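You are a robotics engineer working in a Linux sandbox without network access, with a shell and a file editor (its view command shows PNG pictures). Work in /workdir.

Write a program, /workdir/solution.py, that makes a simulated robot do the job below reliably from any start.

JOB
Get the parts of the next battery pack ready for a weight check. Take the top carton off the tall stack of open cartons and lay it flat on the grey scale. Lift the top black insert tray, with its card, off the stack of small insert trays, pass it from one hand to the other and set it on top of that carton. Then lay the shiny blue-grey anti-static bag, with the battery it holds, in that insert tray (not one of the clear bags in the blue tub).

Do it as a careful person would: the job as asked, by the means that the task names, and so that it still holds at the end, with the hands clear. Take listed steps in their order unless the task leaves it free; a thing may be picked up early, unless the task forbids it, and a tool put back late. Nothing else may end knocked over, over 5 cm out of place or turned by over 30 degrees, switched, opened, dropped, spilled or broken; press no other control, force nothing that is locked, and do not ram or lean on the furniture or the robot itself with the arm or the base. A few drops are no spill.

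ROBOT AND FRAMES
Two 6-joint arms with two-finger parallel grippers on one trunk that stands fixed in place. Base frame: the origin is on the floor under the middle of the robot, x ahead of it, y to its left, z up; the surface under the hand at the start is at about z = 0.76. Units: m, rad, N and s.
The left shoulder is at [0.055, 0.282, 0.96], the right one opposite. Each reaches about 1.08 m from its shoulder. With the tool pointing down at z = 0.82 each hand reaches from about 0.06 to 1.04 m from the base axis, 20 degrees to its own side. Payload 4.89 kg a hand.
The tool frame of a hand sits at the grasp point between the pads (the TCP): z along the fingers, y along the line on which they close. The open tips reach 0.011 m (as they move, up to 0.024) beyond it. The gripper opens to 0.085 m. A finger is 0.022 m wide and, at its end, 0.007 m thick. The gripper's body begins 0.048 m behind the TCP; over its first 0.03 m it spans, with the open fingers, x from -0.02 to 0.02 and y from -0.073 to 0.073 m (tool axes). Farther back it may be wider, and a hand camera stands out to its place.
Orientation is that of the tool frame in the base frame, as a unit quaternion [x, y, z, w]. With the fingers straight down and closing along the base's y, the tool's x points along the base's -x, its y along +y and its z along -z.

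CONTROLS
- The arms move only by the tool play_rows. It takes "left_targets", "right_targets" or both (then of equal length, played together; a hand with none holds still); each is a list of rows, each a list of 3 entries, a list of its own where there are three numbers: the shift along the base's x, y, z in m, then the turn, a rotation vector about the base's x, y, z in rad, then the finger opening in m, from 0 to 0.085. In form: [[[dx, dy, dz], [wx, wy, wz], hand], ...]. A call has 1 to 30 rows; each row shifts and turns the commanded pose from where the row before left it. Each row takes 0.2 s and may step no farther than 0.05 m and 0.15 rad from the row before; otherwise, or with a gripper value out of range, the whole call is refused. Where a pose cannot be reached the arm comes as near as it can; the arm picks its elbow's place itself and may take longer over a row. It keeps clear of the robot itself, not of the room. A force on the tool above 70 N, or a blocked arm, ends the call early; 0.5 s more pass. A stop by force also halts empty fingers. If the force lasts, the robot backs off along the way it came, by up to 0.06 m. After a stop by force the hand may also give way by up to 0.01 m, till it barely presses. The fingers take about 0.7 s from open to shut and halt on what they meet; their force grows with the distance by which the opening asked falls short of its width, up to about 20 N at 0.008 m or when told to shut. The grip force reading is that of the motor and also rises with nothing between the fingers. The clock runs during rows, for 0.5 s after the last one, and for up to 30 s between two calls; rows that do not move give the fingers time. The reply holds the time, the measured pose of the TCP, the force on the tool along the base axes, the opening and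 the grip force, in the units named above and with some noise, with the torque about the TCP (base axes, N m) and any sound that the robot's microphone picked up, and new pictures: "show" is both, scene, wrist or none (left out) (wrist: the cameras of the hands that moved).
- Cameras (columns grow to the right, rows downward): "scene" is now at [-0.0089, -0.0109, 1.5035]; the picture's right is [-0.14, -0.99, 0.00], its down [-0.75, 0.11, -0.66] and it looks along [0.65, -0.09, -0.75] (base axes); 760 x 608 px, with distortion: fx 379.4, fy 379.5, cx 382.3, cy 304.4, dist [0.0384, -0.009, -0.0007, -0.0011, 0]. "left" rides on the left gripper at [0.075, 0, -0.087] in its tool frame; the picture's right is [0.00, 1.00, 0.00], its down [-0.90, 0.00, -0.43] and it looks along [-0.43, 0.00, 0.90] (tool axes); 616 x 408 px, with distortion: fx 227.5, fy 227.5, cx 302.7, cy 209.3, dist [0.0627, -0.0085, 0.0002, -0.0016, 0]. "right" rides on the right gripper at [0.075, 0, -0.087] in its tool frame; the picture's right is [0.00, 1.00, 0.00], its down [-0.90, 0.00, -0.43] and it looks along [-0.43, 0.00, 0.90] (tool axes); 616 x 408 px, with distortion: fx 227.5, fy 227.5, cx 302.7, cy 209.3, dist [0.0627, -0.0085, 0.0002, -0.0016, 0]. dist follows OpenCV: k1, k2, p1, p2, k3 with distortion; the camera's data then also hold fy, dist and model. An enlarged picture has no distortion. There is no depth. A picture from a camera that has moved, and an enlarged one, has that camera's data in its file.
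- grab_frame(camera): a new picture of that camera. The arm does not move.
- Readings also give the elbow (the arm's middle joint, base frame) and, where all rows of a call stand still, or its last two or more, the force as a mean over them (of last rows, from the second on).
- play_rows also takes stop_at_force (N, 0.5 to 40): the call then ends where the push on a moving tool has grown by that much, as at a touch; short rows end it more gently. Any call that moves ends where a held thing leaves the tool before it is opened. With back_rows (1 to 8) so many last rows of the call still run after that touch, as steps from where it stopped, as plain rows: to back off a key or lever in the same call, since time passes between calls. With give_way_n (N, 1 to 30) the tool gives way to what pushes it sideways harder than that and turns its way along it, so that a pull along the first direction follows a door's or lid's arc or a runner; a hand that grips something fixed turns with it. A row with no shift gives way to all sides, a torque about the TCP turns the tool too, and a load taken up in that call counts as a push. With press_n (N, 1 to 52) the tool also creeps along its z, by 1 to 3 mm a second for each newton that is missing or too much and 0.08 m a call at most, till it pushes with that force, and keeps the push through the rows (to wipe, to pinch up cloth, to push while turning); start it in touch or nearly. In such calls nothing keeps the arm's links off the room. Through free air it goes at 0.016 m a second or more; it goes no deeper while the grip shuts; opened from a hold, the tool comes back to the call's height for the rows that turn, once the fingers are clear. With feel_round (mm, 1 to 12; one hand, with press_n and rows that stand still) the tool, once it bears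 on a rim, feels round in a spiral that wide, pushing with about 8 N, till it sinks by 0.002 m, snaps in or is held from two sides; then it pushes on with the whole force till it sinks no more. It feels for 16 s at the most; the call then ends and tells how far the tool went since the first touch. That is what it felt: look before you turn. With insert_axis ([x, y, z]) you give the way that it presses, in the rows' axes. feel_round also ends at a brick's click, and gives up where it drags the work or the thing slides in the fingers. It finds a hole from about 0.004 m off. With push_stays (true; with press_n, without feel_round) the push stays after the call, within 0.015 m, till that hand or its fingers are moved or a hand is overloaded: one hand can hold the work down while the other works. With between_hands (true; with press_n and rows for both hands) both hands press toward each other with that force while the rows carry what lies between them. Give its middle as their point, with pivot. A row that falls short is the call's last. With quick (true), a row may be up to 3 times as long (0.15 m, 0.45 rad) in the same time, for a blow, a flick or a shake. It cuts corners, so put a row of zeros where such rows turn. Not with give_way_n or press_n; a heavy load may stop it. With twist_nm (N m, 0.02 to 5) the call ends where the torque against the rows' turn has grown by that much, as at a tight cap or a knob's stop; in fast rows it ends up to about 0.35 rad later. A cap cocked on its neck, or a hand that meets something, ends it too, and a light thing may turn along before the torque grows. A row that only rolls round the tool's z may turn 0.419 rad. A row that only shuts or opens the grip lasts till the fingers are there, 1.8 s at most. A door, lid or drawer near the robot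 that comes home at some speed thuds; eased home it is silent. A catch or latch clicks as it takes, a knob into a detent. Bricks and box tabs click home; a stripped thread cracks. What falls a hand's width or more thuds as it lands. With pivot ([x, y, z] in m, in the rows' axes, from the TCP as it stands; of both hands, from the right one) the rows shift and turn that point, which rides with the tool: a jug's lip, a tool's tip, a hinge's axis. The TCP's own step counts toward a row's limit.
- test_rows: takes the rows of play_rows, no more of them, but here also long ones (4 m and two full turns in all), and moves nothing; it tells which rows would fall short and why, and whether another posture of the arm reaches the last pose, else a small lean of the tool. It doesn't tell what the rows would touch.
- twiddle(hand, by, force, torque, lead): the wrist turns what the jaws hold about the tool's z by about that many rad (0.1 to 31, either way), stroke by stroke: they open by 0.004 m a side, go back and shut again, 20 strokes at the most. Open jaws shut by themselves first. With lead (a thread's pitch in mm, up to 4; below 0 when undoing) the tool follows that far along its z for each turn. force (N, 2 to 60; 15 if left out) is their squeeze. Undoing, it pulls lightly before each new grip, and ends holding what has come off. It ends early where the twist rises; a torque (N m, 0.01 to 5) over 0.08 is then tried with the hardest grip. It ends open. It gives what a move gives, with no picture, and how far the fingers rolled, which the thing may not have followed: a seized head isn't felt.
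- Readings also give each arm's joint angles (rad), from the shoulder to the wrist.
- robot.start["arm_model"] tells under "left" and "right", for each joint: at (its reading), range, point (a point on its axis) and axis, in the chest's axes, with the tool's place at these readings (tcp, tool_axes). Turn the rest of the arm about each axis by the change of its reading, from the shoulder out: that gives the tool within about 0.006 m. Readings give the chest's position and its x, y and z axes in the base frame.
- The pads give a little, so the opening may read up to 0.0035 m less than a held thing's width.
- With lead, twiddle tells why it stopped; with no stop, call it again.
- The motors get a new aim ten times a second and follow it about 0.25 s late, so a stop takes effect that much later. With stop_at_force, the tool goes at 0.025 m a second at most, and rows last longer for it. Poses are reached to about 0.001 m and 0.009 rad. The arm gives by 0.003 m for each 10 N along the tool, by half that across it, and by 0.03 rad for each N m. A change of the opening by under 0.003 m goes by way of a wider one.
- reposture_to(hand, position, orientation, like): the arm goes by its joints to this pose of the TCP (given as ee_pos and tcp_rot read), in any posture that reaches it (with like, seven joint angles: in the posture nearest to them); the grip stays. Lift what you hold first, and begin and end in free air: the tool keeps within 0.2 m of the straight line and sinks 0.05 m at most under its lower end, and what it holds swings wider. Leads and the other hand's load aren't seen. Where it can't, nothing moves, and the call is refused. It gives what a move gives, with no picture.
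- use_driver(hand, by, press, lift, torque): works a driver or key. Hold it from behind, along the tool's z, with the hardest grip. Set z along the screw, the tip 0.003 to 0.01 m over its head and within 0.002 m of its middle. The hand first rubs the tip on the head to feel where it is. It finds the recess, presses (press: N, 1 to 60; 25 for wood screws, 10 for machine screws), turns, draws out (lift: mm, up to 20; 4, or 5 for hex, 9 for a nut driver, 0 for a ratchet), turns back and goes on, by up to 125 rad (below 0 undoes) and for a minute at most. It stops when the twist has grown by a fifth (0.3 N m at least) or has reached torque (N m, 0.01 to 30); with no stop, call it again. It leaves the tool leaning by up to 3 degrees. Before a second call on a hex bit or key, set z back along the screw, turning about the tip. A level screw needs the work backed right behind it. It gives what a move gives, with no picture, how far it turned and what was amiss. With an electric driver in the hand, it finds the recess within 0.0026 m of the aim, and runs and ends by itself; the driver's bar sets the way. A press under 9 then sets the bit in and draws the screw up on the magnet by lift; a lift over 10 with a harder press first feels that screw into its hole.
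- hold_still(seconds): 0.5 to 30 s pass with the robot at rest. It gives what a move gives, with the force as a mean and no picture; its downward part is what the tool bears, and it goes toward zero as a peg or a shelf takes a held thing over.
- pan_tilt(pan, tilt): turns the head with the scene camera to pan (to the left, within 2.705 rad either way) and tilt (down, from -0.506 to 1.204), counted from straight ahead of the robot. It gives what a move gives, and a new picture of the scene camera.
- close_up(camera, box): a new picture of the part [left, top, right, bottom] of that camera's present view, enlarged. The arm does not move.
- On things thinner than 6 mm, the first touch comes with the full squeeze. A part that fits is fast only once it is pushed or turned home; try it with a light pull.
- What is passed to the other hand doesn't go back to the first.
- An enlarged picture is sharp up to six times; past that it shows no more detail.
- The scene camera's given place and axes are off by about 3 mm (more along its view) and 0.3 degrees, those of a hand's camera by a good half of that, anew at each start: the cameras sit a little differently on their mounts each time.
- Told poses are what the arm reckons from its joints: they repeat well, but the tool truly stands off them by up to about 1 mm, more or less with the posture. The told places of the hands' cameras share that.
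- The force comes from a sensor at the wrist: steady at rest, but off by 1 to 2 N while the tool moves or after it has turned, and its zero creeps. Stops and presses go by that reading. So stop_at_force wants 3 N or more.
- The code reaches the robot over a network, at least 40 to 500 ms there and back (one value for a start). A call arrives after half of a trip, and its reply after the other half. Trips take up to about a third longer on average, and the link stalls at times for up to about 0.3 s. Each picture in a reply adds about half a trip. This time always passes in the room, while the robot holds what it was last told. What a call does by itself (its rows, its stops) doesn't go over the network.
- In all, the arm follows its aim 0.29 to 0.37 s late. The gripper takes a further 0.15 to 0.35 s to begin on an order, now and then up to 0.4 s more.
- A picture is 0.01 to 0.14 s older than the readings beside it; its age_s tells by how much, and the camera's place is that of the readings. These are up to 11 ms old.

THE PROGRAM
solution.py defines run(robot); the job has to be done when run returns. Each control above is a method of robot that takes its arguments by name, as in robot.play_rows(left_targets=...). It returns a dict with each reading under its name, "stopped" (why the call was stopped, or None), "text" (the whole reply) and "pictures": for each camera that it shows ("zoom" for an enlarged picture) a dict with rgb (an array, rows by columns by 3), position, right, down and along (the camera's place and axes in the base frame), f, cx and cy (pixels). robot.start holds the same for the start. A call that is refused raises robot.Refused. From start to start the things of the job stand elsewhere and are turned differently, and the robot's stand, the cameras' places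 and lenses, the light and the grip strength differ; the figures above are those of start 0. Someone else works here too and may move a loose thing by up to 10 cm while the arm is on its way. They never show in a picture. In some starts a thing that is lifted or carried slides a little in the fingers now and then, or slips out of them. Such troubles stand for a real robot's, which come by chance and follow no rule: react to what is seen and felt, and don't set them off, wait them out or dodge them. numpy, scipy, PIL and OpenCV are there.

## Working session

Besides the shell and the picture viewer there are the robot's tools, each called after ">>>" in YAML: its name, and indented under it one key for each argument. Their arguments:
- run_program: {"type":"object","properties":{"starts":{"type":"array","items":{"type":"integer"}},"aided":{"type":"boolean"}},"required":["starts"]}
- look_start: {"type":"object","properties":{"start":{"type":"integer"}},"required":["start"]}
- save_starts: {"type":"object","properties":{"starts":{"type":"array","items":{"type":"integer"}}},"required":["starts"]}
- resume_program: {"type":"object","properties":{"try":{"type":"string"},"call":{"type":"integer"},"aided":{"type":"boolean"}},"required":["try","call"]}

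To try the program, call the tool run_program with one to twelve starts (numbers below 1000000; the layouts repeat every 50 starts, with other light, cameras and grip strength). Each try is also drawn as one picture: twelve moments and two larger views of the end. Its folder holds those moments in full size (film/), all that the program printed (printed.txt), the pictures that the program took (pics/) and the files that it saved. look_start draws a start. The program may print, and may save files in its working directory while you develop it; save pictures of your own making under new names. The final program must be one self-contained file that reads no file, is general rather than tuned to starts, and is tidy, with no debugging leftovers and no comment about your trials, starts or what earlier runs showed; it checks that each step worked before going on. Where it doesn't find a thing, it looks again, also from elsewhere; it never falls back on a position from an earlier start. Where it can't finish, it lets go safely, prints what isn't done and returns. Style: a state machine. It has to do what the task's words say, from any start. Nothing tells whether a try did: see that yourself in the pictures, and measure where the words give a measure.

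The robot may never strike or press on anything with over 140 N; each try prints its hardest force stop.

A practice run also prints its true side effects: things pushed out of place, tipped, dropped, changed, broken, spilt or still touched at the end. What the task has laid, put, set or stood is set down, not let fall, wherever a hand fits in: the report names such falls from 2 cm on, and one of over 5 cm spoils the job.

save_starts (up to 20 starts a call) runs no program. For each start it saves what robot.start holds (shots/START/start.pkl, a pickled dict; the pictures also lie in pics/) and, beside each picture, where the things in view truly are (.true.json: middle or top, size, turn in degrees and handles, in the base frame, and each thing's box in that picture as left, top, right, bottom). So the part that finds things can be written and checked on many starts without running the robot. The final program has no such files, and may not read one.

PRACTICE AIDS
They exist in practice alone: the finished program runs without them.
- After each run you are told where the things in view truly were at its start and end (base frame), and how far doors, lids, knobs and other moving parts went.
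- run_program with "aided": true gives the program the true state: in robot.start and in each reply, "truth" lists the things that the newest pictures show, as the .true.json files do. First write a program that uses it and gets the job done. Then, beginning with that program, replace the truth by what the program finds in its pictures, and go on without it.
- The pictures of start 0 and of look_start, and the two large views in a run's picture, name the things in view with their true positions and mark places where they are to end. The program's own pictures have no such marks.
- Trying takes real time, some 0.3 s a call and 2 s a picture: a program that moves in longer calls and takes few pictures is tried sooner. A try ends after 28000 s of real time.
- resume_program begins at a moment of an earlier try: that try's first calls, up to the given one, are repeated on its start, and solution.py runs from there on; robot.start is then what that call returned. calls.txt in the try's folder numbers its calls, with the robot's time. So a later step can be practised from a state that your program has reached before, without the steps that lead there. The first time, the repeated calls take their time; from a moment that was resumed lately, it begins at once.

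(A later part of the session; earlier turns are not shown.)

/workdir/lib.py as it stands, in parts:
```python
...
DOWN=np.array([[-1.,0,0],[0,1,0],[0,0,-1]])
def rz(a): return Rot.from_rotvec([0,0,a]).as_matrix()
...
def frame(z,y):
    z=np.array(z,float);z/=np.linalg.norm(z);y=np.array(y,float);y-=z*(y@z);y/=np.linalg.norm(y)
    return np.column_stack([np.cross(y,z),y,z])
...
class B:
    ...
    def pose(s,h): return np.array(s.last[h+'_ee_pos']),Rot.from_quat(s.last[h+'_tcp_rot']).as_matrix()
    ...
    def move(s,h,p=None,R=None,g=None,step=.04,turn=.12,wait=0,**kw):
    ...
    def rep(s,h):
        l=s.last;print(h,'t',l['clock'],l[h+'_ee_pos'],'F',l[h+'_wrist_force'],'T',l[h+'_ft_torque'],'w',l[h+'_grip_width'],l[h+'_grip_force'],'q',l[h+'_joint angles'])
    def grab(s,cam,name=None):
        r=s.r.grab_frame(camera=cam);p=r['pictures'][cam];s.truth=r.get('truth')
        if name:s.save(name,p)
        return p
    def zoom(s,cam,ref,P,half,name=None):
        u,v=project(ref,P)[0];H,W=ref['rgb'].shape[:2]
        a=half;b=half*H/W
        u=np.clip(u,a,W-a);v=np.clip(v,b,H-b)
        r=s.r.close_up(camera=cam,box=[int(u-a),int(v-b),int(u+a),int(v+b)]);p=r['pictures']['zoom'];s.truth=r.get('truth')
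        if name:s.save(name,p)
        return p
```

>>> run_program:
  starts: [0]
  aided: true

```text
start 0: the program ran to its end; ended at 16 s after 18 calls; force stops 0; side effects: none; picture: runs/003_start0/film.png
truly, at the start (base frame, m): battery carton middle [0.76, 0.302, 0.954], turned -90.0 degrees; check scale middle [0.391, -0.257, 0.769], turned 29.0 degrees; insert tray middle [0.877, -0.107, 0.807], turned -94.0 degrees; front filled anti-static bag middle [0.716, 0.031, 0.764]; insert top [0.877, -0.105, 0.803], turned -94.0 degrees; check scale tare button middle [0.467, -0.286, 0.779], slid to -0.0 (shut 0.0, open 0.002); phone battery middle [0.762, -0.389, 0.821], turned 142.0 degrees; phone battery middle [0.79, -0.37, 0.825], turned -134.0 degrees; short battery middle [0.799, -0.354, 0.821], turned -126.0 degrees; adhesive strip middle [0.741, -0.142, 0.762], its own corners [[0.714, -0.126, 0.762], [0.712, -0.156, 0.762], [0.768, -0.158, 0.762], [0.769, -0.128, 0.762]], 100% lying open; phone battery middle [0.763, -0.39, 0.816], turned 145.0 degrees; short battery middle [0.801, -0.355, 0.816], turned -126.0 degrees; phone battery middle [0.763, -0.391, 0.812], turned 146.0 degrees; battery carton middle [0.79, 0.325, 0.934], turned -88.0 degrees; short battery middle [0.795, -0.353, 0.807], turned -120.0 degrees; insert tray middle [0.753, -0.115, 0.767], turned -98.0 degrees
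truly, at the end (base frame, m): battery carton middle [0.76, 0.302, 0.954], turned -90.0 degrees; check scale middle [0.391, -0.257, 0.769], turned 29.0 degrees; insert tray middle [0.877, -0.107, 0.807], turned -94.0 degrees; front filled anti-static bag middle [0.716, 0.031, 0.764]; insert top [0.877, -0.105, 0.803], turned -94.0 degrees; dust flap middle [0.868, 0.251, 0.955], turned to 77.2 degrees (shut 0.0, open 150.0); dust flap middle [0.893, 0.258, 0.914], turned to 74.2 degrees (shut 0.0, open 150.0); dust flap middle [0.89, 0.255, 0.894], turned to 90.6 degrees (shut 0.0, open 150.0); dust flap middle [0.9, 0.275, 0.935], turned to 87.1 degrees (shut 0.0, open 150.0); dust flap middle [0.889, 0.253, 0.873], turned to 79.5 degrees (shut 0.0, open 150.0); carton lid middle [0.87, 0.302, 0.946], turned to 81.9 degrees (shut 0.0, open 175.0); dust flap middle [0.879, 0.252, 0.853], turned to 79.0 degrees (shut 0.0, open 150.0); tuck tongue middle [0.884, 0.302, 0.95], turned to 75.4 degrees (shut -20.0, open 90.0); battery carton middle [0.785, 0.309, 0.913], turned -90.0 degrees; adhesive strip middle [0.868, -0.055, 0.803], its own corners [[0.84, -0.042, 0.803], [0.842, -0.072, 0.803], [0.897, -0.068, 0.803], [0.895, -0.038, 0.803]], 100% lying open; battery carton middle [0.79, 0.325, 0.934], turned -88.0 degrees
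truly, parts that move: check scale tare button slides from 0 (shut) to 2 (open) mm: -0 at the start, -0 to -0 on the way, -0 at the end; dust flap turns from 0 (shut) to 150 (open) degrees: 77.2 at the start, 77.2 to 77.2 on the way, 77.2 at the end; carton lid turns from 0 (shut) to 175 (open) degrees: 81.9 at the start, 81.9 to 81.9 on the way, 81.9 at the end; tuck tongue turns from -20 (shut) to 90 (open) degrees: 75.4 at the start, 75.4 to 75.4 on the way, 75.4 at the end; dust flap turns from 0 (shut) to 150 (open) degrees: 87.1 at the start, 87.1 to 87.1 on the way, 87.1 at the end; tuck tongue turns from -20 (shut) to 90 (open) degrees: 78.8 at the start, 78.8 to 78.8 on the way, 78.8 at the end; dust flap turns from 0 (shut) to 150 (open) degrees: 74.2 at the start, 74.2 to 74.2 on the way, 74.2 at the end; carton lid turns from 0 (shut) to 175 (open) degrees: 80.4 at the start, 80.4 to 80.4 on the way, 80.4 at the end
{'position': array([-0.0088, -0.0109,  1.5035]), 'right': array([-0.1392, -0.9903,  0.    ]), 'down': array([-0.7469,  0.105 , -0.6566]), 'along': array([ 0.6502, -0.0914, -0.7543]), 'f': 2407.4, 'cx': -155.5, 'cy': -143.2, 'age_s': 0.03, 'rgb': (607, 760, 3)}
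left t 2.7 [0.7597, 0.3016, 1.1001] F [-0.2, 0.3, -0.1] T [-0.05, -0.04, 0.0] w 0.0852 0.2 q [-0.023, 0.504, 0.0, 1.04, 1.541, 1.571, -0.021]
right t 5.4 [0.8597, -0.1067, 0.9293] F [-0.8, 0.3, -0.2] T [-0.05, -0.13, 0.0] w 0.0852 0.1 q [0.216, 0.997, 0.0, 0.625, 1.62, 1.571, 0.216]
right t 7.7 [0.7003, 0.0302, 0.8805] F [-0.7, -0.3, 0.2] T [0.08, -0.1, -0.01] w 0.0852 0.0 q [0.442, 0.794, 0.0, 1.131, 1.927, 1.573, 0.443]
clock: 7.7
left_ee_pos: [0.7594, 0.3019, 1.1003]
left_tcp_rot: [-0.001, 1.0, 0.0, 0.0]
left_wrist_force: [0.2, 0.1, -0.2]
left_ft_torque: [-0.03, 0.04, -0.01]
left_grip_width: 0.0852
left_grip_force: 0.1
left_joint angles: [-0.023, 0.503, 0.0, 1.044, 1.546, 1.571, -0.021]
left_elbow: [0.2651, 0.4179, 1.332]
right_ee_pos: [0.7003, 0.0302, 0.8805]
right_tcp_rot: [0.001, 1.0, 0.0, 0.002]
right_wrist_force: [-0.7, -0.3, 0.2]
right_ft_torque: [0.08, -0.1, -0.01]
right_grip_width: 0.0852
right_grip_force: 0.0
right_joint angles: [0.442, 0.794, 0.0, 1.131, 1.927, 1.573, 0.443]
right_elbow: [0.3309, -0.2839, 1.258]
right joints allow a turn about the tool's z of: [2.618, -3.491]
chest position: [0.0001, 0.0, 0.96]
chest axes: [[1.0, 0.0, 0.0], [0.0, 1.0, 0.0], [0.0, 0.0, 1.0]]
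head pan, tilt: [-0.14, 0.855]
left t 10.2 [0.5004, 0.3999, 1.1504] F [0.2, 0.1, -0.3] T [-0.01, 0.03, -0.01] w 0.0852 0.1 q [-0.265, -0.171, 0.0, 1.709, 1.539, 1.567, -0.264]
right t 11.7 [0.7799, 0.0501, 1.0004] F [-1.2, 0.8, -0.1] T [-0.1, -0.17, -0.01] w 0.0852 0.0 q [0.422, 1.016, 0.0, 0.407, 1.422, 1.571, 0.422]
right t 15.7 [0.8014, 0.0801, 0.9999] F [-7.5, -1.7, -8.2] T [1.11, -0.6, -0.97] w 0.0852 0.0 q [0.195, 0.888, 0.0, 1.096, 2.36, 0.499, -1.148]
```

```bash
cd /workdir && ls runs/003_start0 && cat > mont.py <<'E'
import cv2,sys,numpy as np
# mont.py out cols width files...
out,cols,w=sys.argv[1],int(sys.argv[2]),int(sys.argv[3])
ims=[cv2.imread(f) for f in sys.argv[4:]]
ims=[cv2.resize(i,(w,int(i.shape[0]*w/i.shape[1])),interpolation=cv2.INTER_AREA if w<i.shape[1] else cv2.INTER_CUBIC) for i in ims]
h=max(i.shape[0] for i in ims)
ims=[cv2.copyMakeBorder(i,0,h-i.shape[0],0,0,cv2.BORDER_CONSTANT) for i in ims]
while len(ims)%cols: ims.append(np.zeros_like(ims[0]))
cv2.imwrite(out,np.vstack([np.hstack(ims[i:i+cols]) for i in range(0,len(ims),cols)]))
E
cd runs/003_start0 && python3 ../../mont.py ../../v/m.png 3 640 z_carton.png z_tray.png z_scale.png r_tray_z.png r_bag_z.png r_side_z.png l_carton.png s1.png s2.png
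```

```text
calls.txt
film
film.png
l_carton.pkl
l_carton.png
pics
printed.txt
r_bag.pkl
r_bag.png
r_bag_z.pkl
r_bag_z.png
r_side.pkl
r_side.png
r_side_z.pkl
r_side_z.png
r_tray.pkl
r_tray.png
r_tray_z.pkl
r_tray_z.png
s1.pkl
s1.png
s2.pkl
s2.png
solution.py
z_carton.pkl
z_carton.png
z_scale.pkl
z_scale.png
z_tray.pkl
z_tray.png
```

View /workdir/v/m.png

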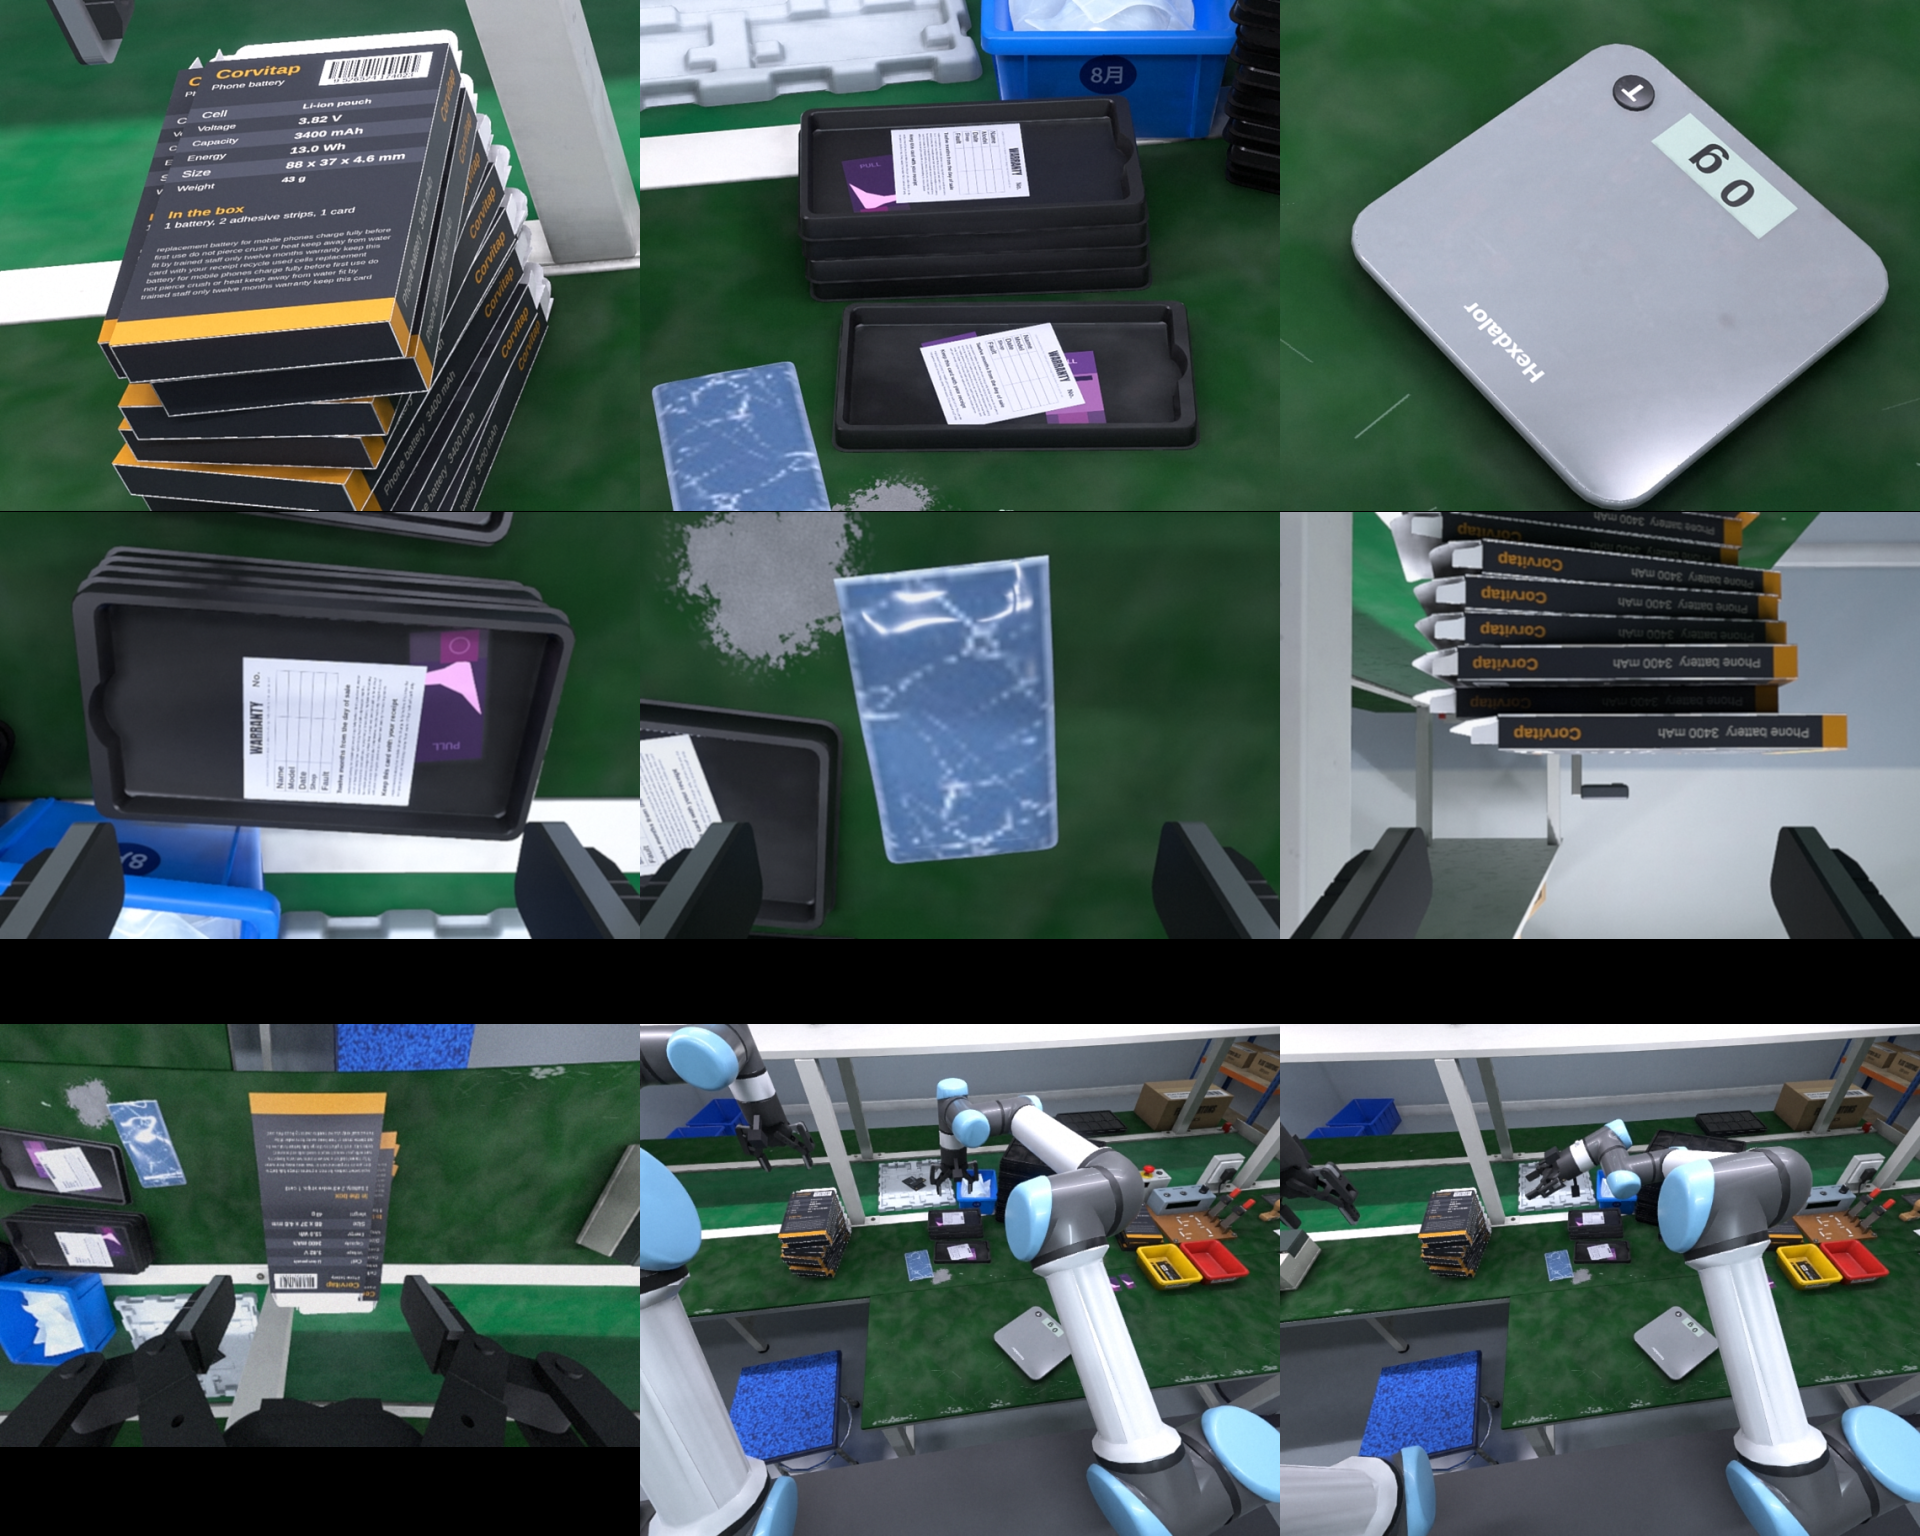

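View /workdir/runs/003_start0/film.png

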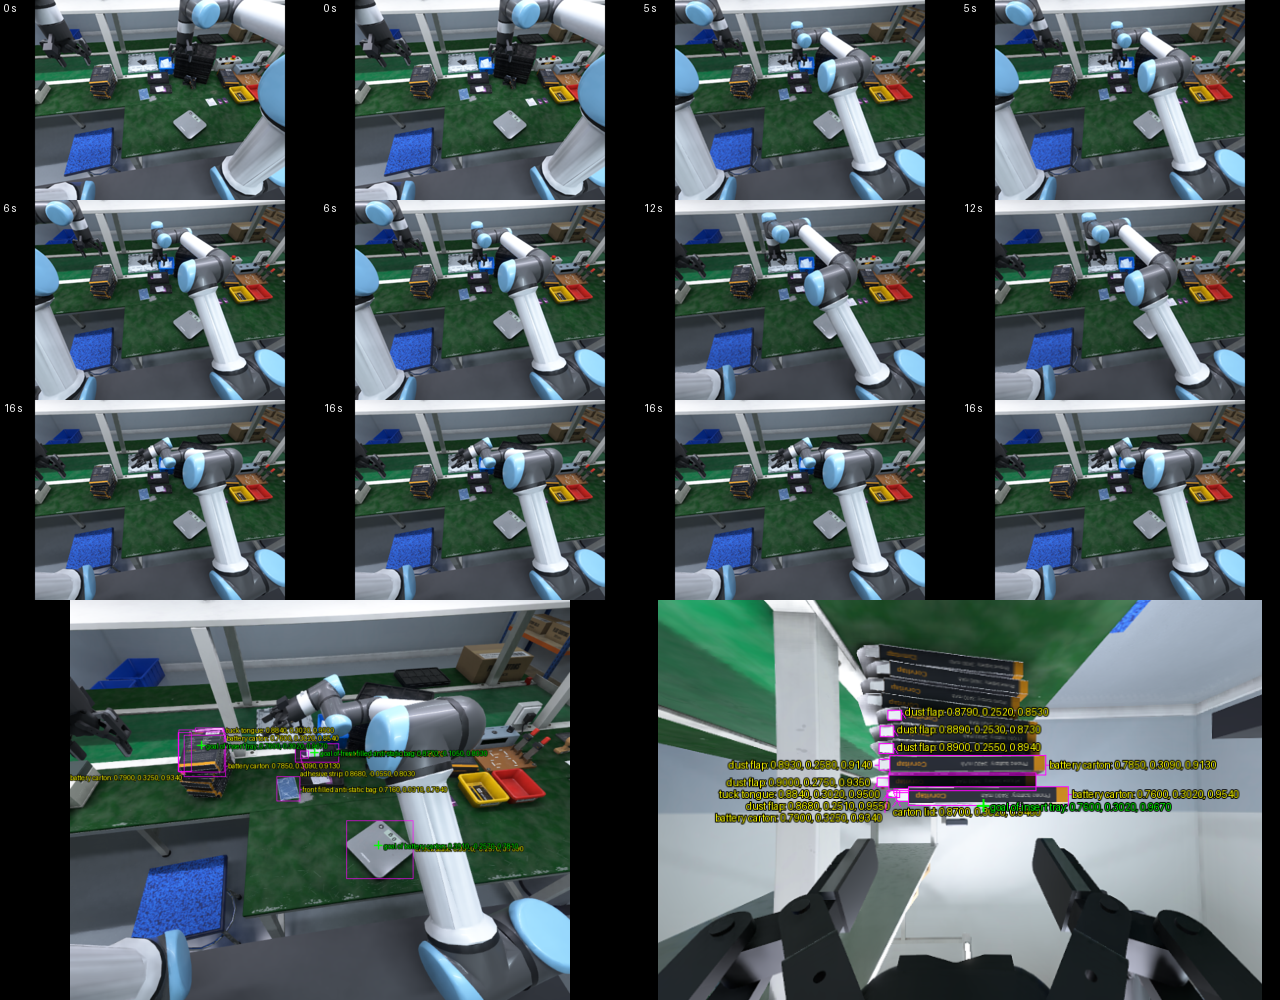

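```bash
cd /workdir && cat >> lib.py <<'E'
def wrap(a): return (a+np.pi)%(2*np.pi)-np.pi
def ik(h,p,R,s=1):
    sg=1 if h=='left' else -1
    base=np.array([.06,.42*sg,.96]);d4=-.127*sg
    z=R[:,2];W=np.array(p)-.242*z-base
    D2=W[0]**2+W[1]**2
    if D2<d4*d4:return None
    rho=np.sqrt(D2-d4*d4);psi=np.arctan2(W[1],W[0])-np.arctan2(d4,rho)
    er=np.array([np.cos(psi),np.sin(psi),0]);en=np.array([-er[1],er[0],0])
    zr,zn,zv=z@er,z@en,z[2]
    s6=s*np.hypot(zr,zv);q6=np.arctan2(s6,-sg*zn)
    phi=np.arctan2(-zr*s,-zv*s)
    a5=np.cos(phi)*er-np.sin(phi)*np.array([0,0,1])
    r,v=rho-.1*np.cos(phi),W[2]+.1*np.sin(phi)
    c=(r*r+v*v-.425**2-.392**2)/(2*.425*.392)
    if abs(c)>1:return None
    q4=np.arccos(c);q2=np.arctan2(r,v)-np.arctan2(.392*np.sin(q4),.425+.392*c)
    q5=wrap(q2+q4-phi-1.8)+1.8
    q7=-sg*np.arctan2(np.cross(-a5,R[:,0])@z,-a5@R[:,0])
    return np.array([-sg*psi,q2,0,q4,q5,q6,q7])
def side(head,tilt,up=1):
    z=[np.cos(head)*np.cos(tilt),np.sin(head)*np.cos(tilt),-np.sin(tilt)]
    return frame(z,[0,0,up])
def repost(b,h,p,R,s):
    q=ik(h,p,R,s);print('repost',q.round(2))
    b.last=b.r.reposture_to(hand=h,position=list(p),orientation=list(Rot.from_matrix(R).as_quat()),like=list(q));b.rep(h)
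E
python3 -c "
from lib import *
print(ik('left',[0.4919, 0.2689, 1.2099],DOWN).round(3))
print(ik('right',[.80,.08,1.0],frame([0,1,-.5],[-1,0,0])).round(3))
for up in(1,-1):
  for s in (1,-1):
    print(up,s,ik('left',[.66,.3,.954],side(0,0,up),s).round(2),ik('left',[.55,.3,1.05],side(0,0,up),s).round(2),ik('left',[.35,-.18,.83],side(-1.06,.26,up),s).round(2))
"
cat > e2.py <<'E'
def run(robot):
    b=B(robot)
    sc=robot.start['pictures']['scene']
    b.move('right',[.45,-.55,1.15],DOWN)
    up=UP
    R=side(0,0,up)
    repost(b,'left',[.58,.302,1.08],side(0,.5,up),-1)
    p=b.grab('left','l0');b.grab('scene','s0')
    b.move('left',[.60,.302,.954],R,g=.045)
    p=b.grab('left','l1')
    b.move('left',[.661,.302,.954],R,step=.015)
    b.move('left',g=0,wait=2)
    b.grab('left','l2');b.zoom('scene',sc,[.68,.3,.95],70,'s2')
    b.move('left',[.65,.302,.99],R,step=.01)
    b.grab('left','l3');print([t for t in b.truth if 'carton' in t['name']][:1])
    head=np.radians(29-90);tilt=np.radians(15)
    d=np.array([np.cos(head),np.sin(head),0]);n=np.array([-d[1],d[0],0])
    C=np.array([.391,-.257,.778])-.018*n
    R=side(head,tilt,up);z=R[:,2];y=R[:,1]*up
    E=C+d*.083
    P=E-z*(.083+.099+.004)+y*.011
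    b.move('left',[.58,.2,.99],side(-.4,0,up))
    b.move('left',P+[0,0,.05],R)
    b.grab('scene','s3');b.grab('left','l4');print([t for t in b.truth if 'carton' in t['name']][:1])
    b.move('left',P,R,step=.01)
    b.zoom('scene',sc,P,100,'s4');b.grab('left','l5')
    for g in(.03,.045,.06,.075,.085):
        b.move('left',g=g,wait=1)
    b.grab('left','l6');print([t for t in b.truth if 'carton' in t['name']][:1])
    pad=P-y*.0425
    R2=side(head,np.radians(28),up);pad2=pad.copy();pad2[2]=.776
    b.move('left',pad2+R2[:,1]*up*.0425,R2,step=.005,turn=.05)
    b.grab('left','l7');print([t for t in b.truth if 'carton' in t['name']][:1])
    b.move('left',b.pose('left')[0]-d*.04,step=.01)
    b.move('left',b.pose('left')[0]-d*.04+[0,0,.15])
    b.zoom('scene',sc,C,100,'s5')
E

```

```text
[ 0.055 -0.109  0.     1.502  1.393  1.571  0.055]
[ 0.205  0.89   0.     1.092  2.369  0.504 -1.136]
1 1 [-0.02  0.84  0.    2.2   4.61  1.55 -1.57] [-0.03  0.47  0.    2.54  4.58  1.54 -1.57] [ 0.86  1.01  0.    2.06  4.37  1.37 -1.62]
1 -1 [-0.02  0.29  0.    2.21  0.93 -1.55  1.57] [-0.03 -0.18  0.    2.37  0.62 -1.54  1.57] [ 0.86  0.57  0.    2.    0.73 -1.37  1.52]
-1 1 [-0.02  0.84  0.    2.2   4.61  1.55  1.57] [-0.03  0.47  0.    2.54  4.58  1.54  1.57] [0.86 1.01 0.   2.06 4.37 1.37 1.52]
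-1 -1 [-0.02  0.29  0.    2.21  0.93 -1.55 -1.57] [-0.03 -0.18  0.    2.37  0.62 -1.54 -1.57] [ 0.86  0.57  0.    2.    0.73 -1.37 -1.62]
```

```bash
cd /workdir && sed -i 's/d4=-.127/d4=-.134/' lib.py && sed -i 's/up=UP/up=-1/' e2.py && cat lib.py e2.py > solution.py
```

```text
(no output)
```

>>> run_program:
  starts: [0]
  aided: true

```text
start 0: the program ran to its end; ended at 37 s after 30 calls; force stops 0; side effects: none; picture: runs/004_start0/film.png
truly, at the start (base frame, m): battery carton middle [0.76, 0.302, 0.954], turned -90.0 degrees; check scale middle [0.391, -0.257, 0.769], turned 29.0 degrees; insert tray middle [0.877, -0.107, 0.807], turned -94.0 degrees; front filled anti-static bag middle [0.716, 0.031, 0.764]; insert top [0.877, -0.105, 0.803], turned -94.0 degrees; check scale tare button middle [0.467, -0.286, 0.779], slid to -0.0 (shut 0.0, open 0.002); phone battery middle [0.762, -0.389, 0.821], turned 142.0 degrees; phone battery middle [0.79, -0.37, 0.825], turned -134.0 degrees; short battery middle [0.799, -0.354, 0.821], turned -126.0 degrees; adhesive strip middle [0.741, -0.142, 0.762], its own corners [[0.714, -0.126, 0.762], [0.712, -0.156, 0.762], [0.768, -0.158, 0.762], [0.769, -0.128, 0.762]], 100% lying open; phone battery middle [0.763, -0.39, 0.816], turned 145.0 degrees; short battery middle [0.801, -0.355, 0.816], turned -126.0 degrees; phone battery middle [0.763, -0.391, 0.812], turned 146.0 degrees; battery carton middle [0.79, 0.325, 0.934], turned -88.0 degrees; short battery middle [0.795, -0.353, 0.807], turned -120.0 degrees; insert tray middle [0.753, -0.115, 0.767], turned -98.0 degrees
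truly, at the end (base frame, m): battery carton middle [0.372, -0.263, 0.788], turned -152.0 degrees; check scale middle [0.391, -0.257, 0.769], turned 29.0 degrees; insert tray middle [0.877, -0.107, 0.807], turned -94.0 degrees; front filled anti-static bag middle [0.716, 0.031, 0.764]; insert top [0.877, -0.105, 0.803], turned -94.0 degrees; check scale tare button middle [0.467, -0.286, 0.779], slid to -0.0 (shut 0.0, open 0.002); dust flap middle [0.378, -0.383, 0.789], turned to 77.3 degrees (shut 0.0, open 150.0); dust flap middle [0.471, -0.333, 0.789], turned to 89.3 degrees (shut 0.0, open 150.0); carton lid middle [0.424, -0.359, 0.78], turned to 82.0 degrees (shut 0.0, open 175.0); tuck tongue middle [0.43, -0.372, 0.784], turned to 75.4 degrees (shut -20.0, open 90.0); adhesive strip middle [0.555, -0.55, 0.76], its own corners [[0.529, -0.532, 0.76], [0.525, -0.562, 0.76], [0.581, -0.568, 0.76], [0.584, -0.538, 0.76]], 100% lying open; adhesive strip middle [0.56, -0.595, 0.76], its own corners [[0.531, -0.582, 0.76], [0.533, -0.612, 0.76], [0.589, -0.608, 0.76], [0.587, -0.578, 0.76]], 100% lying open; warranty card middle [0.56, -0.48, 0.76], its own corners [[0.521, -0.451, 0.76], [0.527, -0.515, 0.76], [0.599, -0.509, 0.76], [0.593, -0.445, 0.76]], 100% lying open; returns tub middle [0.575, -0.71, 0.785], turned -90.0 degrees; phone battery middle [0.575, -0.687, 0.765], turned 0.0 degrees; phone battery middle [0.575, -0.733, 0.765], turned 1.0 degrees
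truly, parts that move: check scale tare button slides from 0 (shut) to 2 (open) mm: -0 at the start, -0 to -0 on the way, -0 at the end; dust flap turns from 0 (shut) to 150 (open) degrees: 77.2 at the start, 77.2 to 77.2 on the way, 77.2 at the end; carton lid turns from 0 (shut) to 175 (open) degrees: 81.9 at the start, 81.9 to 82 on the way, 82 at the end; tuck tongue turns from -20 (shut) to 90 (open) degrees: 75.4 at the start, 75.4 to 75.4 on the way, 75.4 at the end; dust flap turns from 0 (shut) to 150 (open) degrees: 87.1 at the start, 87.1 to 87.1 on the way, 87.1 at the end; dust flap turns from 0 (shut) to 150 (open) degrees: 77.2 at the start, 77.2 to 77.2 on the way, 77.2 at the end; dust flap turns from 0 (shut) to 150 (open) degrees: 77.2 at the start, 77.2 to 77.2 on the way, 77.2 at the end; dust flap turns from 0 (shut) to 150 (open) degrees: 89.3 at the start, 89.3 to 89.3 on the way, 89.3 at the end
34, -1.529, -1.573]
left t 13.0 [0.661, 0.3019, 0.9537] F [-2.5, 4.0, -5.4] T [0.01, -0.74, -0.56] w 0.0204 19.6 q [-0.044, 0.284, 0.0, 2.218, 0.932, -1.529, -1.573]
left t 14.7 [0.6495, 0.3024, 0.9903] F [-2.2, 3.6, -6.3] T [0.02, -0.81, -0.54] w 0.0204 19.7 q [-0.045, 0.18, 0.0, 2.217, 0.826, -1.525, -1.573]
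[{'name': 'battery carton', 'centre': [0.749, 0.303, 0.99], 'size': [0.109, 0.198, 0.02], 'yaw': -90.0, 'tilt': 0, 'foot_top_z': [0.98, 1.001]}]
left t 16.6 [0.5795, 0.1995, 0.99] F [-0.6, 4.5, -5.5] T [-0.26, -0.64, -0.59] w 0.0204 20.2 q [-0.028, 0.079, 0.0, 2.337, 0.843, -1.14, -1.566]
left t 20.7 [0.3303, -0.1829, 0.8875] F [0.9, 3.6, -4.0] T [-0.54, -0.17, -0.38] w 0.0204 19.8 q [0.878, 0.436, 0.0, 2.002, 0.602, -1.393, -1.621]
[{'name': 'battery carton', 'centre': [0.376, -0.268, 0.862], 'size': [0.109, 0.198, 0.02], 'yaw': -152.0, 'tilt': 15, 'foot_top_z': [0.826, 0.898]}]
left t 22.8 [0.33, -0.1837, 0.8365] F [1.0, 3.4, -3.6] T [-0.46, -0.16, -0.37] w 0.0204 19.7 q [0.88, 0.543, 0.0, 2.021, 0.728, -1.395, -1.621]
left t 25.9 [0.3301, -0.1836, 0.8356] F [0.8, 3.4, -3.8] T [-0.53, -0.2, -0.34] w 0.0304 0.1 q [0.88, 0.545, 0.0, 2.021, 0.731, -1.395, -1.621]
left t 27.7 [0.3301, -0.1836, 0.8355] F [0.7, 3.2, -3.6] T [-0.5, -0.18, -0.31] w 0.0456 0.0 q [0.88, 0.545, 0.0, 2.021, 0.731, -1.395, -1.621]
left t 29.2 [0.3301, -0.1836, 0.8355] F [0.9, 3.5, -3.3] T [-0.48, -0.16, -0.36] w 0.0608 0.1 q [0.88, 0.545, 0.0, 2.021, 0.731, -1.395, -1.621]
left t 30.7 [0.3301, -0.1836, 0.8355] F [1.0, 3.6, -3.6] T [-0.52, -0.18, -0.39] w 0.0756 0.1 q [0.88, 0.545, 0.0, 2.021, 0.731, -1.395, -1.621]
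left t 32.2 [0.3301, -0.1836, 0.8355] F [0.7, 3.3, -3.4] T [-0.48, -0.17, -0.33] w 0.0852 0.1 q [0.88, 0.545, 0.0, 2.021, 0.731, -1.395, -1.621]
[{'name': 'battery carton', 'centre': [0.372, -0.263, 0.796], 'size': [0.109, 0.198, 0.02], 'yaw': -152.0, 'tilt': 5, 'foot_top_z': [0.777, 0.815]}]
left t 34.0 [0.3337, -0.1919, 0.8141] F [0.4, 3.3, -3.0] T [-0.52, -0.12, -0.27] w 0.0852 0.1 q [0.894, 0.579, 0.0, 1.862, 0.374, -1.421, -1.649]
[{'name': 'battery carton', 'centre': [0.372, -0.263, 0.788], 'size': [0.109, 0.198, 0.02], 'yaw': -152.0, 'tilt': 0, 'foot_top_z': [0.778, 0.799]}]
left t 35.9 [0.3146, -0.1573, 0.8141] F [0.8, 2.6, -3.4] T [-0.51, -0.14, -0.26] w 0.0852 0.0 q [0.876, 0.517, 0.0, 1.983, 0.431, -1.405, -1.658]
left t 37.4 [0.295, -0.1217, 0.964] F [0.8, 3.3, -3.6] T [-0.59, -0.14, -0.32] w 0.0852 0.0 q [0.855, 0.173, 0.0, 1.972, 0.072, -1.388, -1.669]
```

```bash
cd /workdir/runs/004_start0 && head -7 printed.txt | cut -c1-200 && python3 ../../mont.py ../../v/m.png 3 500 l0.png s0.png l1.png l2.png s2.png s3.png s4.png l7.png s5.png
```

```text
right t 2.7 [0.4497, -0.5497, 1.1496] F [-0.3, -0.4, 0.4] T [0.07, -0.04, 0.0] w 0.0852 0.1 q [-0.654, -0.246, 0.0, 1.768, 1.524, 1.567, -0.654]
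repost [-0.05 -0.07  0.    1.9  -0.24 -1.52 -1.6 ]
left t 7.1 [0.5803, 0.3019, 1.0801] F [-2.0, 3.4, -5.1] T [-0.22, -0.72, -0.41] w 0.0852 0.1 q [-0.054, -0.072, 0.0, 1.902, -0.237, -1.52, -1.593]
left t 9.0 [0.5994, 0.3018, 0.9542] F [-2.0, 4.0, -5.7] T [0.02, -0.78, -0.58] w 0.0452 0.1 q [-0.052, 0.166, 0.0, 2.375, 0.962, -1.52, -1.574]
left t 10.8 [0.6611, 0.3019, 0.9537] F [-2.7, 3.9, -5.6] T [0.02, -0.77, -0.58] w 0.0452 0.1 q [-0.044, 0.284, 0.0, 2.218, 0.934, -1.529, -1.573]
left t 13.0 [0.661, 0.3019, 0.9537] F [-2.5, 4.0, -5.4] T [0.01, -0.74, -0.56] w 0.0204 19.6 q [-0.044, 0.284, 0.0, 2.218, 0.932, -1.529, -1.573]
left t 14.7 [0.6495, 0.3024, 0.9903] F [-2.2, 3.6, -6.3] T [0.02, -0.81, -0.54] w 0.0204 19.7 q [-0.045, 0.18, 0.0, 2.217, 0.826, -1.525, -1.573]
```

View /workdir/v/m.png

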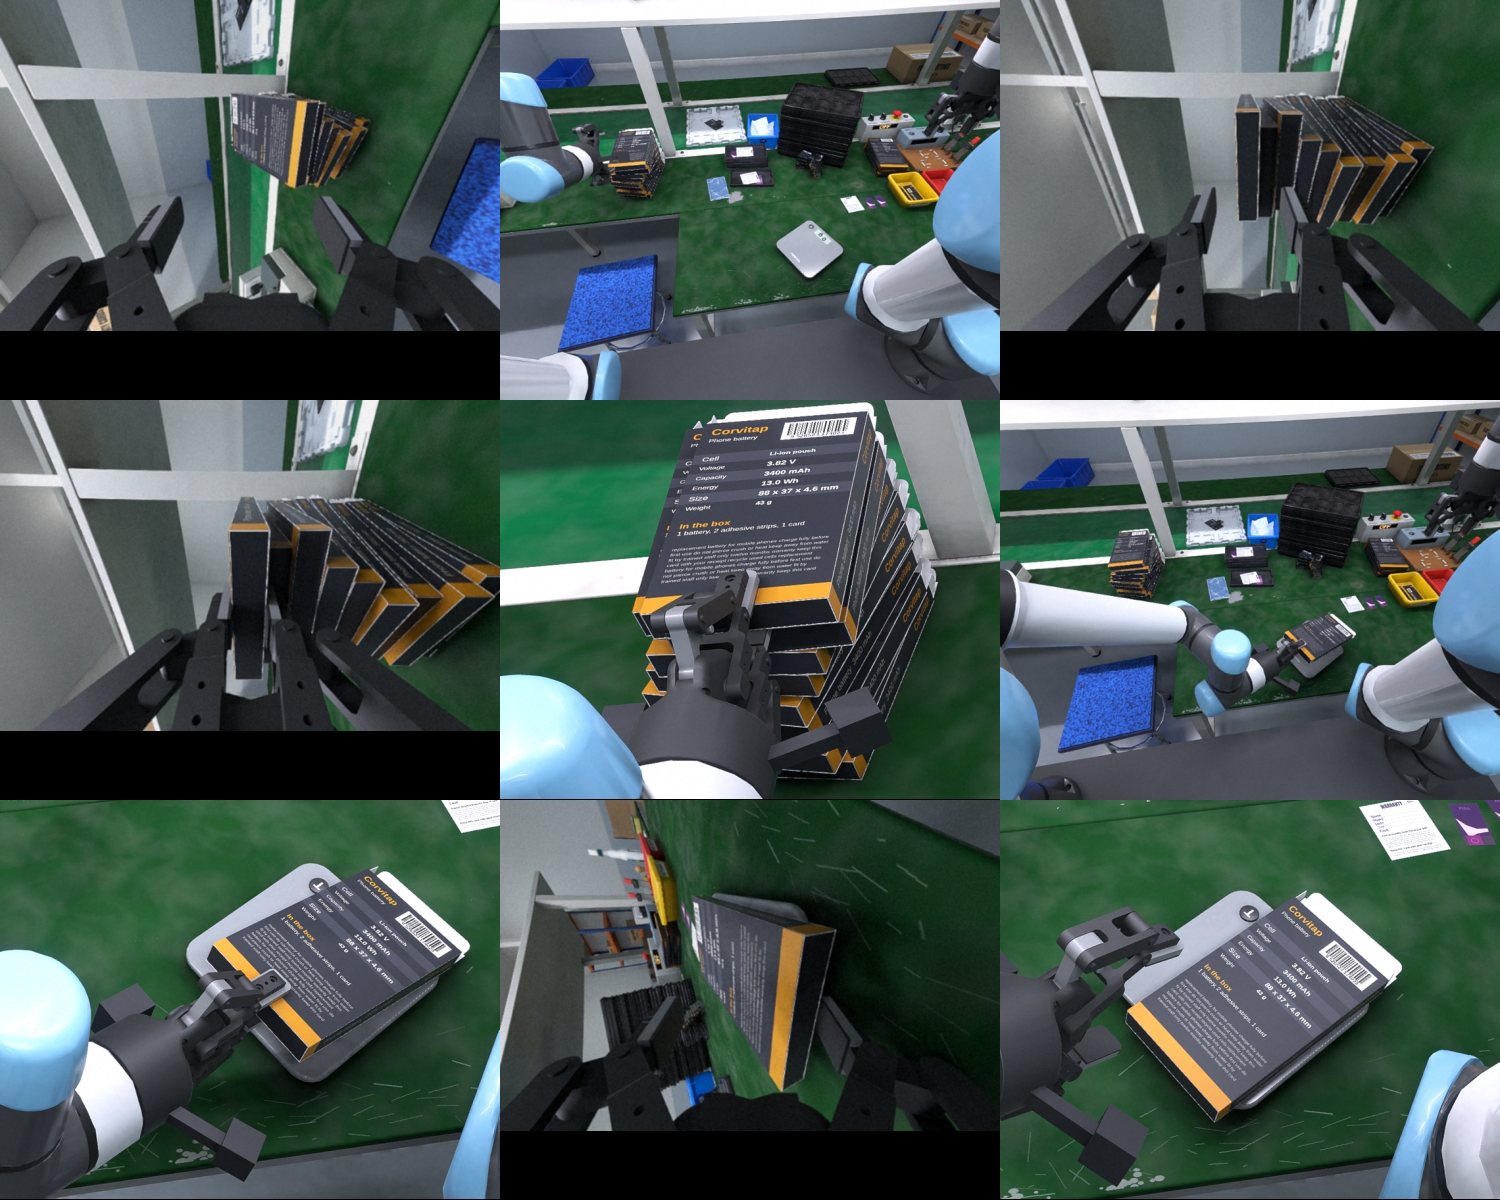

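```bash
cd /workdir && cat >> lib.py <<'E'
def tr(b,*names):
    for t in b.truth or []:
        if any(n in t['name'] for n in names):
            print('   T',{k:v for k,v in t.items() if k in('name','centre','top','yaw','tilt','foot_top_z','top_z') or (k=='corners' and 'bag' in t['name'])})
def short(s,h):
    l=s.last;print(h[0],l['clock'],l[h+'_ee_pos'],'F',l[h+'_wrist_force'],'w',l[h+'_grip_width'],l[h+'_grip_force'])
B.rep=short
E
cat > e3.py <<'E'
def run(robot):
    b=B(robot)
    sc=b.grab('scene')
    b.move('left',[.4,.1,1.05])
    repost(b,'left',[.5,.25,1.05],rz(-np.pi/2)@DOWN,1)
    yaw=np.radians(-94);C=np.array([.877,-.107,0]);a=np.array([np.cos(yaw),np.sin(yaw),0]);n=np.array([-a[1],a[0],0])
    R=frame([0,0,-1],-n)   # camera toward +a
    print('x',R[:,0])
    G=C+a*.06-n*.0458
    b.move('right',[.6,-.25,1.05],R,g=.024)
    b.move('right',G+[0,0,.90],R)
    b.grab('right','r0')
    b.move('right',G+[0,0,.829],R,step=.015)
    b.grab('right','r1')
    b.move('right',g=0,wait=2)
    b.grab('right','r2');tr(b,'insert')
    b.move('right',G+[0,0,.88],R,step=.01)
    b.grab('right','r3');tr(b,'insert','card')
    H=np.array([.55,-.08,.87])
    a=np.array([0,-1,0.]);n=np.array([1.,0,0]);R=frame([0,0,-1],-n)
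    b.move('right',H+a*.06-n*.0458,R)
    b.zoom('scene',sc,H,100,'s0');tr(b,'insert','card')
    RL=frame([0,0,-1],n);GL=H-a*.06-n*.0458
    b.move('left',GL+[0,.05,.07],RL,g=.026)
    b.grab('left','l0')
    b.move('left',GL+[0,0,.03],RL)
    b.move('left',GL,RL,step=.01)
    b.grab('scene','s1')
    b.move('left',g=0,wait=2);b.rep('right')
    b.move('right',g=.026,wait=2)
    b.move('right',b.pose('right')[0]+[0,0,.03],step=.01)
    b.move('right',[.5,-.55,1.05])
    b.grab('left','l1');tr(b,'insert','card')
    head=np.radians(-62);a=np.array([np.cos(head),np.sin(head),0]);n=np.array([-a[1],a[0],0]);C=np.array([.372,-.263,0])
    RL=frame([0,0,-1],n);GL=C-a*.06-n*.0458
    b.move('left',GL+[0,0,.87],RL)
    b.move('left',GL+[0,0,.829],RL,step=.01)
    b.move('left',g=.024,wait=2)
    b.move('left',GL+[0,0,.90],RL,step=.02)
    b.move('left',[.45,.3,1.05])
    b.zoom('scene',sc,C+[0,0,.8],80,'s2');tr(b,'insert','card','battery carton')
    head=np.radians(6);a=np.array([np.cos(head),np.sin(head),0]);n=np.array([-a[1],a[0],0]);Cb=np.array([.718,.031,0])
    R=frame([0,0,-1],n)
    b.move('right',Cb+[0,0,.86],R,g=.085)
    b.move('right',Cb+[0,0,.776],R,step=.015)
    b.grab('right','r4')
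    for g in (.075,.068,.06,.05,.04):
        b.move('right',g=g,wait=1);b.grab('right','r5_%d'%(g*1000));tr(b,'bag')
        if b.last['right_grip_width']>g+.005:break
    b.move('right',Cb+[0,0,.86],R,step=.015)
    b.grab('right','r6');tr(b,'bag')
    b.zoom('scene',sc,Cb+[0,0,.85],60,'s3')
E
cat lib.py e3.py > solution.py; tail -3 runs/004_start0/calls.txt | cut -c1-200
```

```text
28 35.9 s play_rows
29 37.4 s play_rows
30 37.4 s close_up
```

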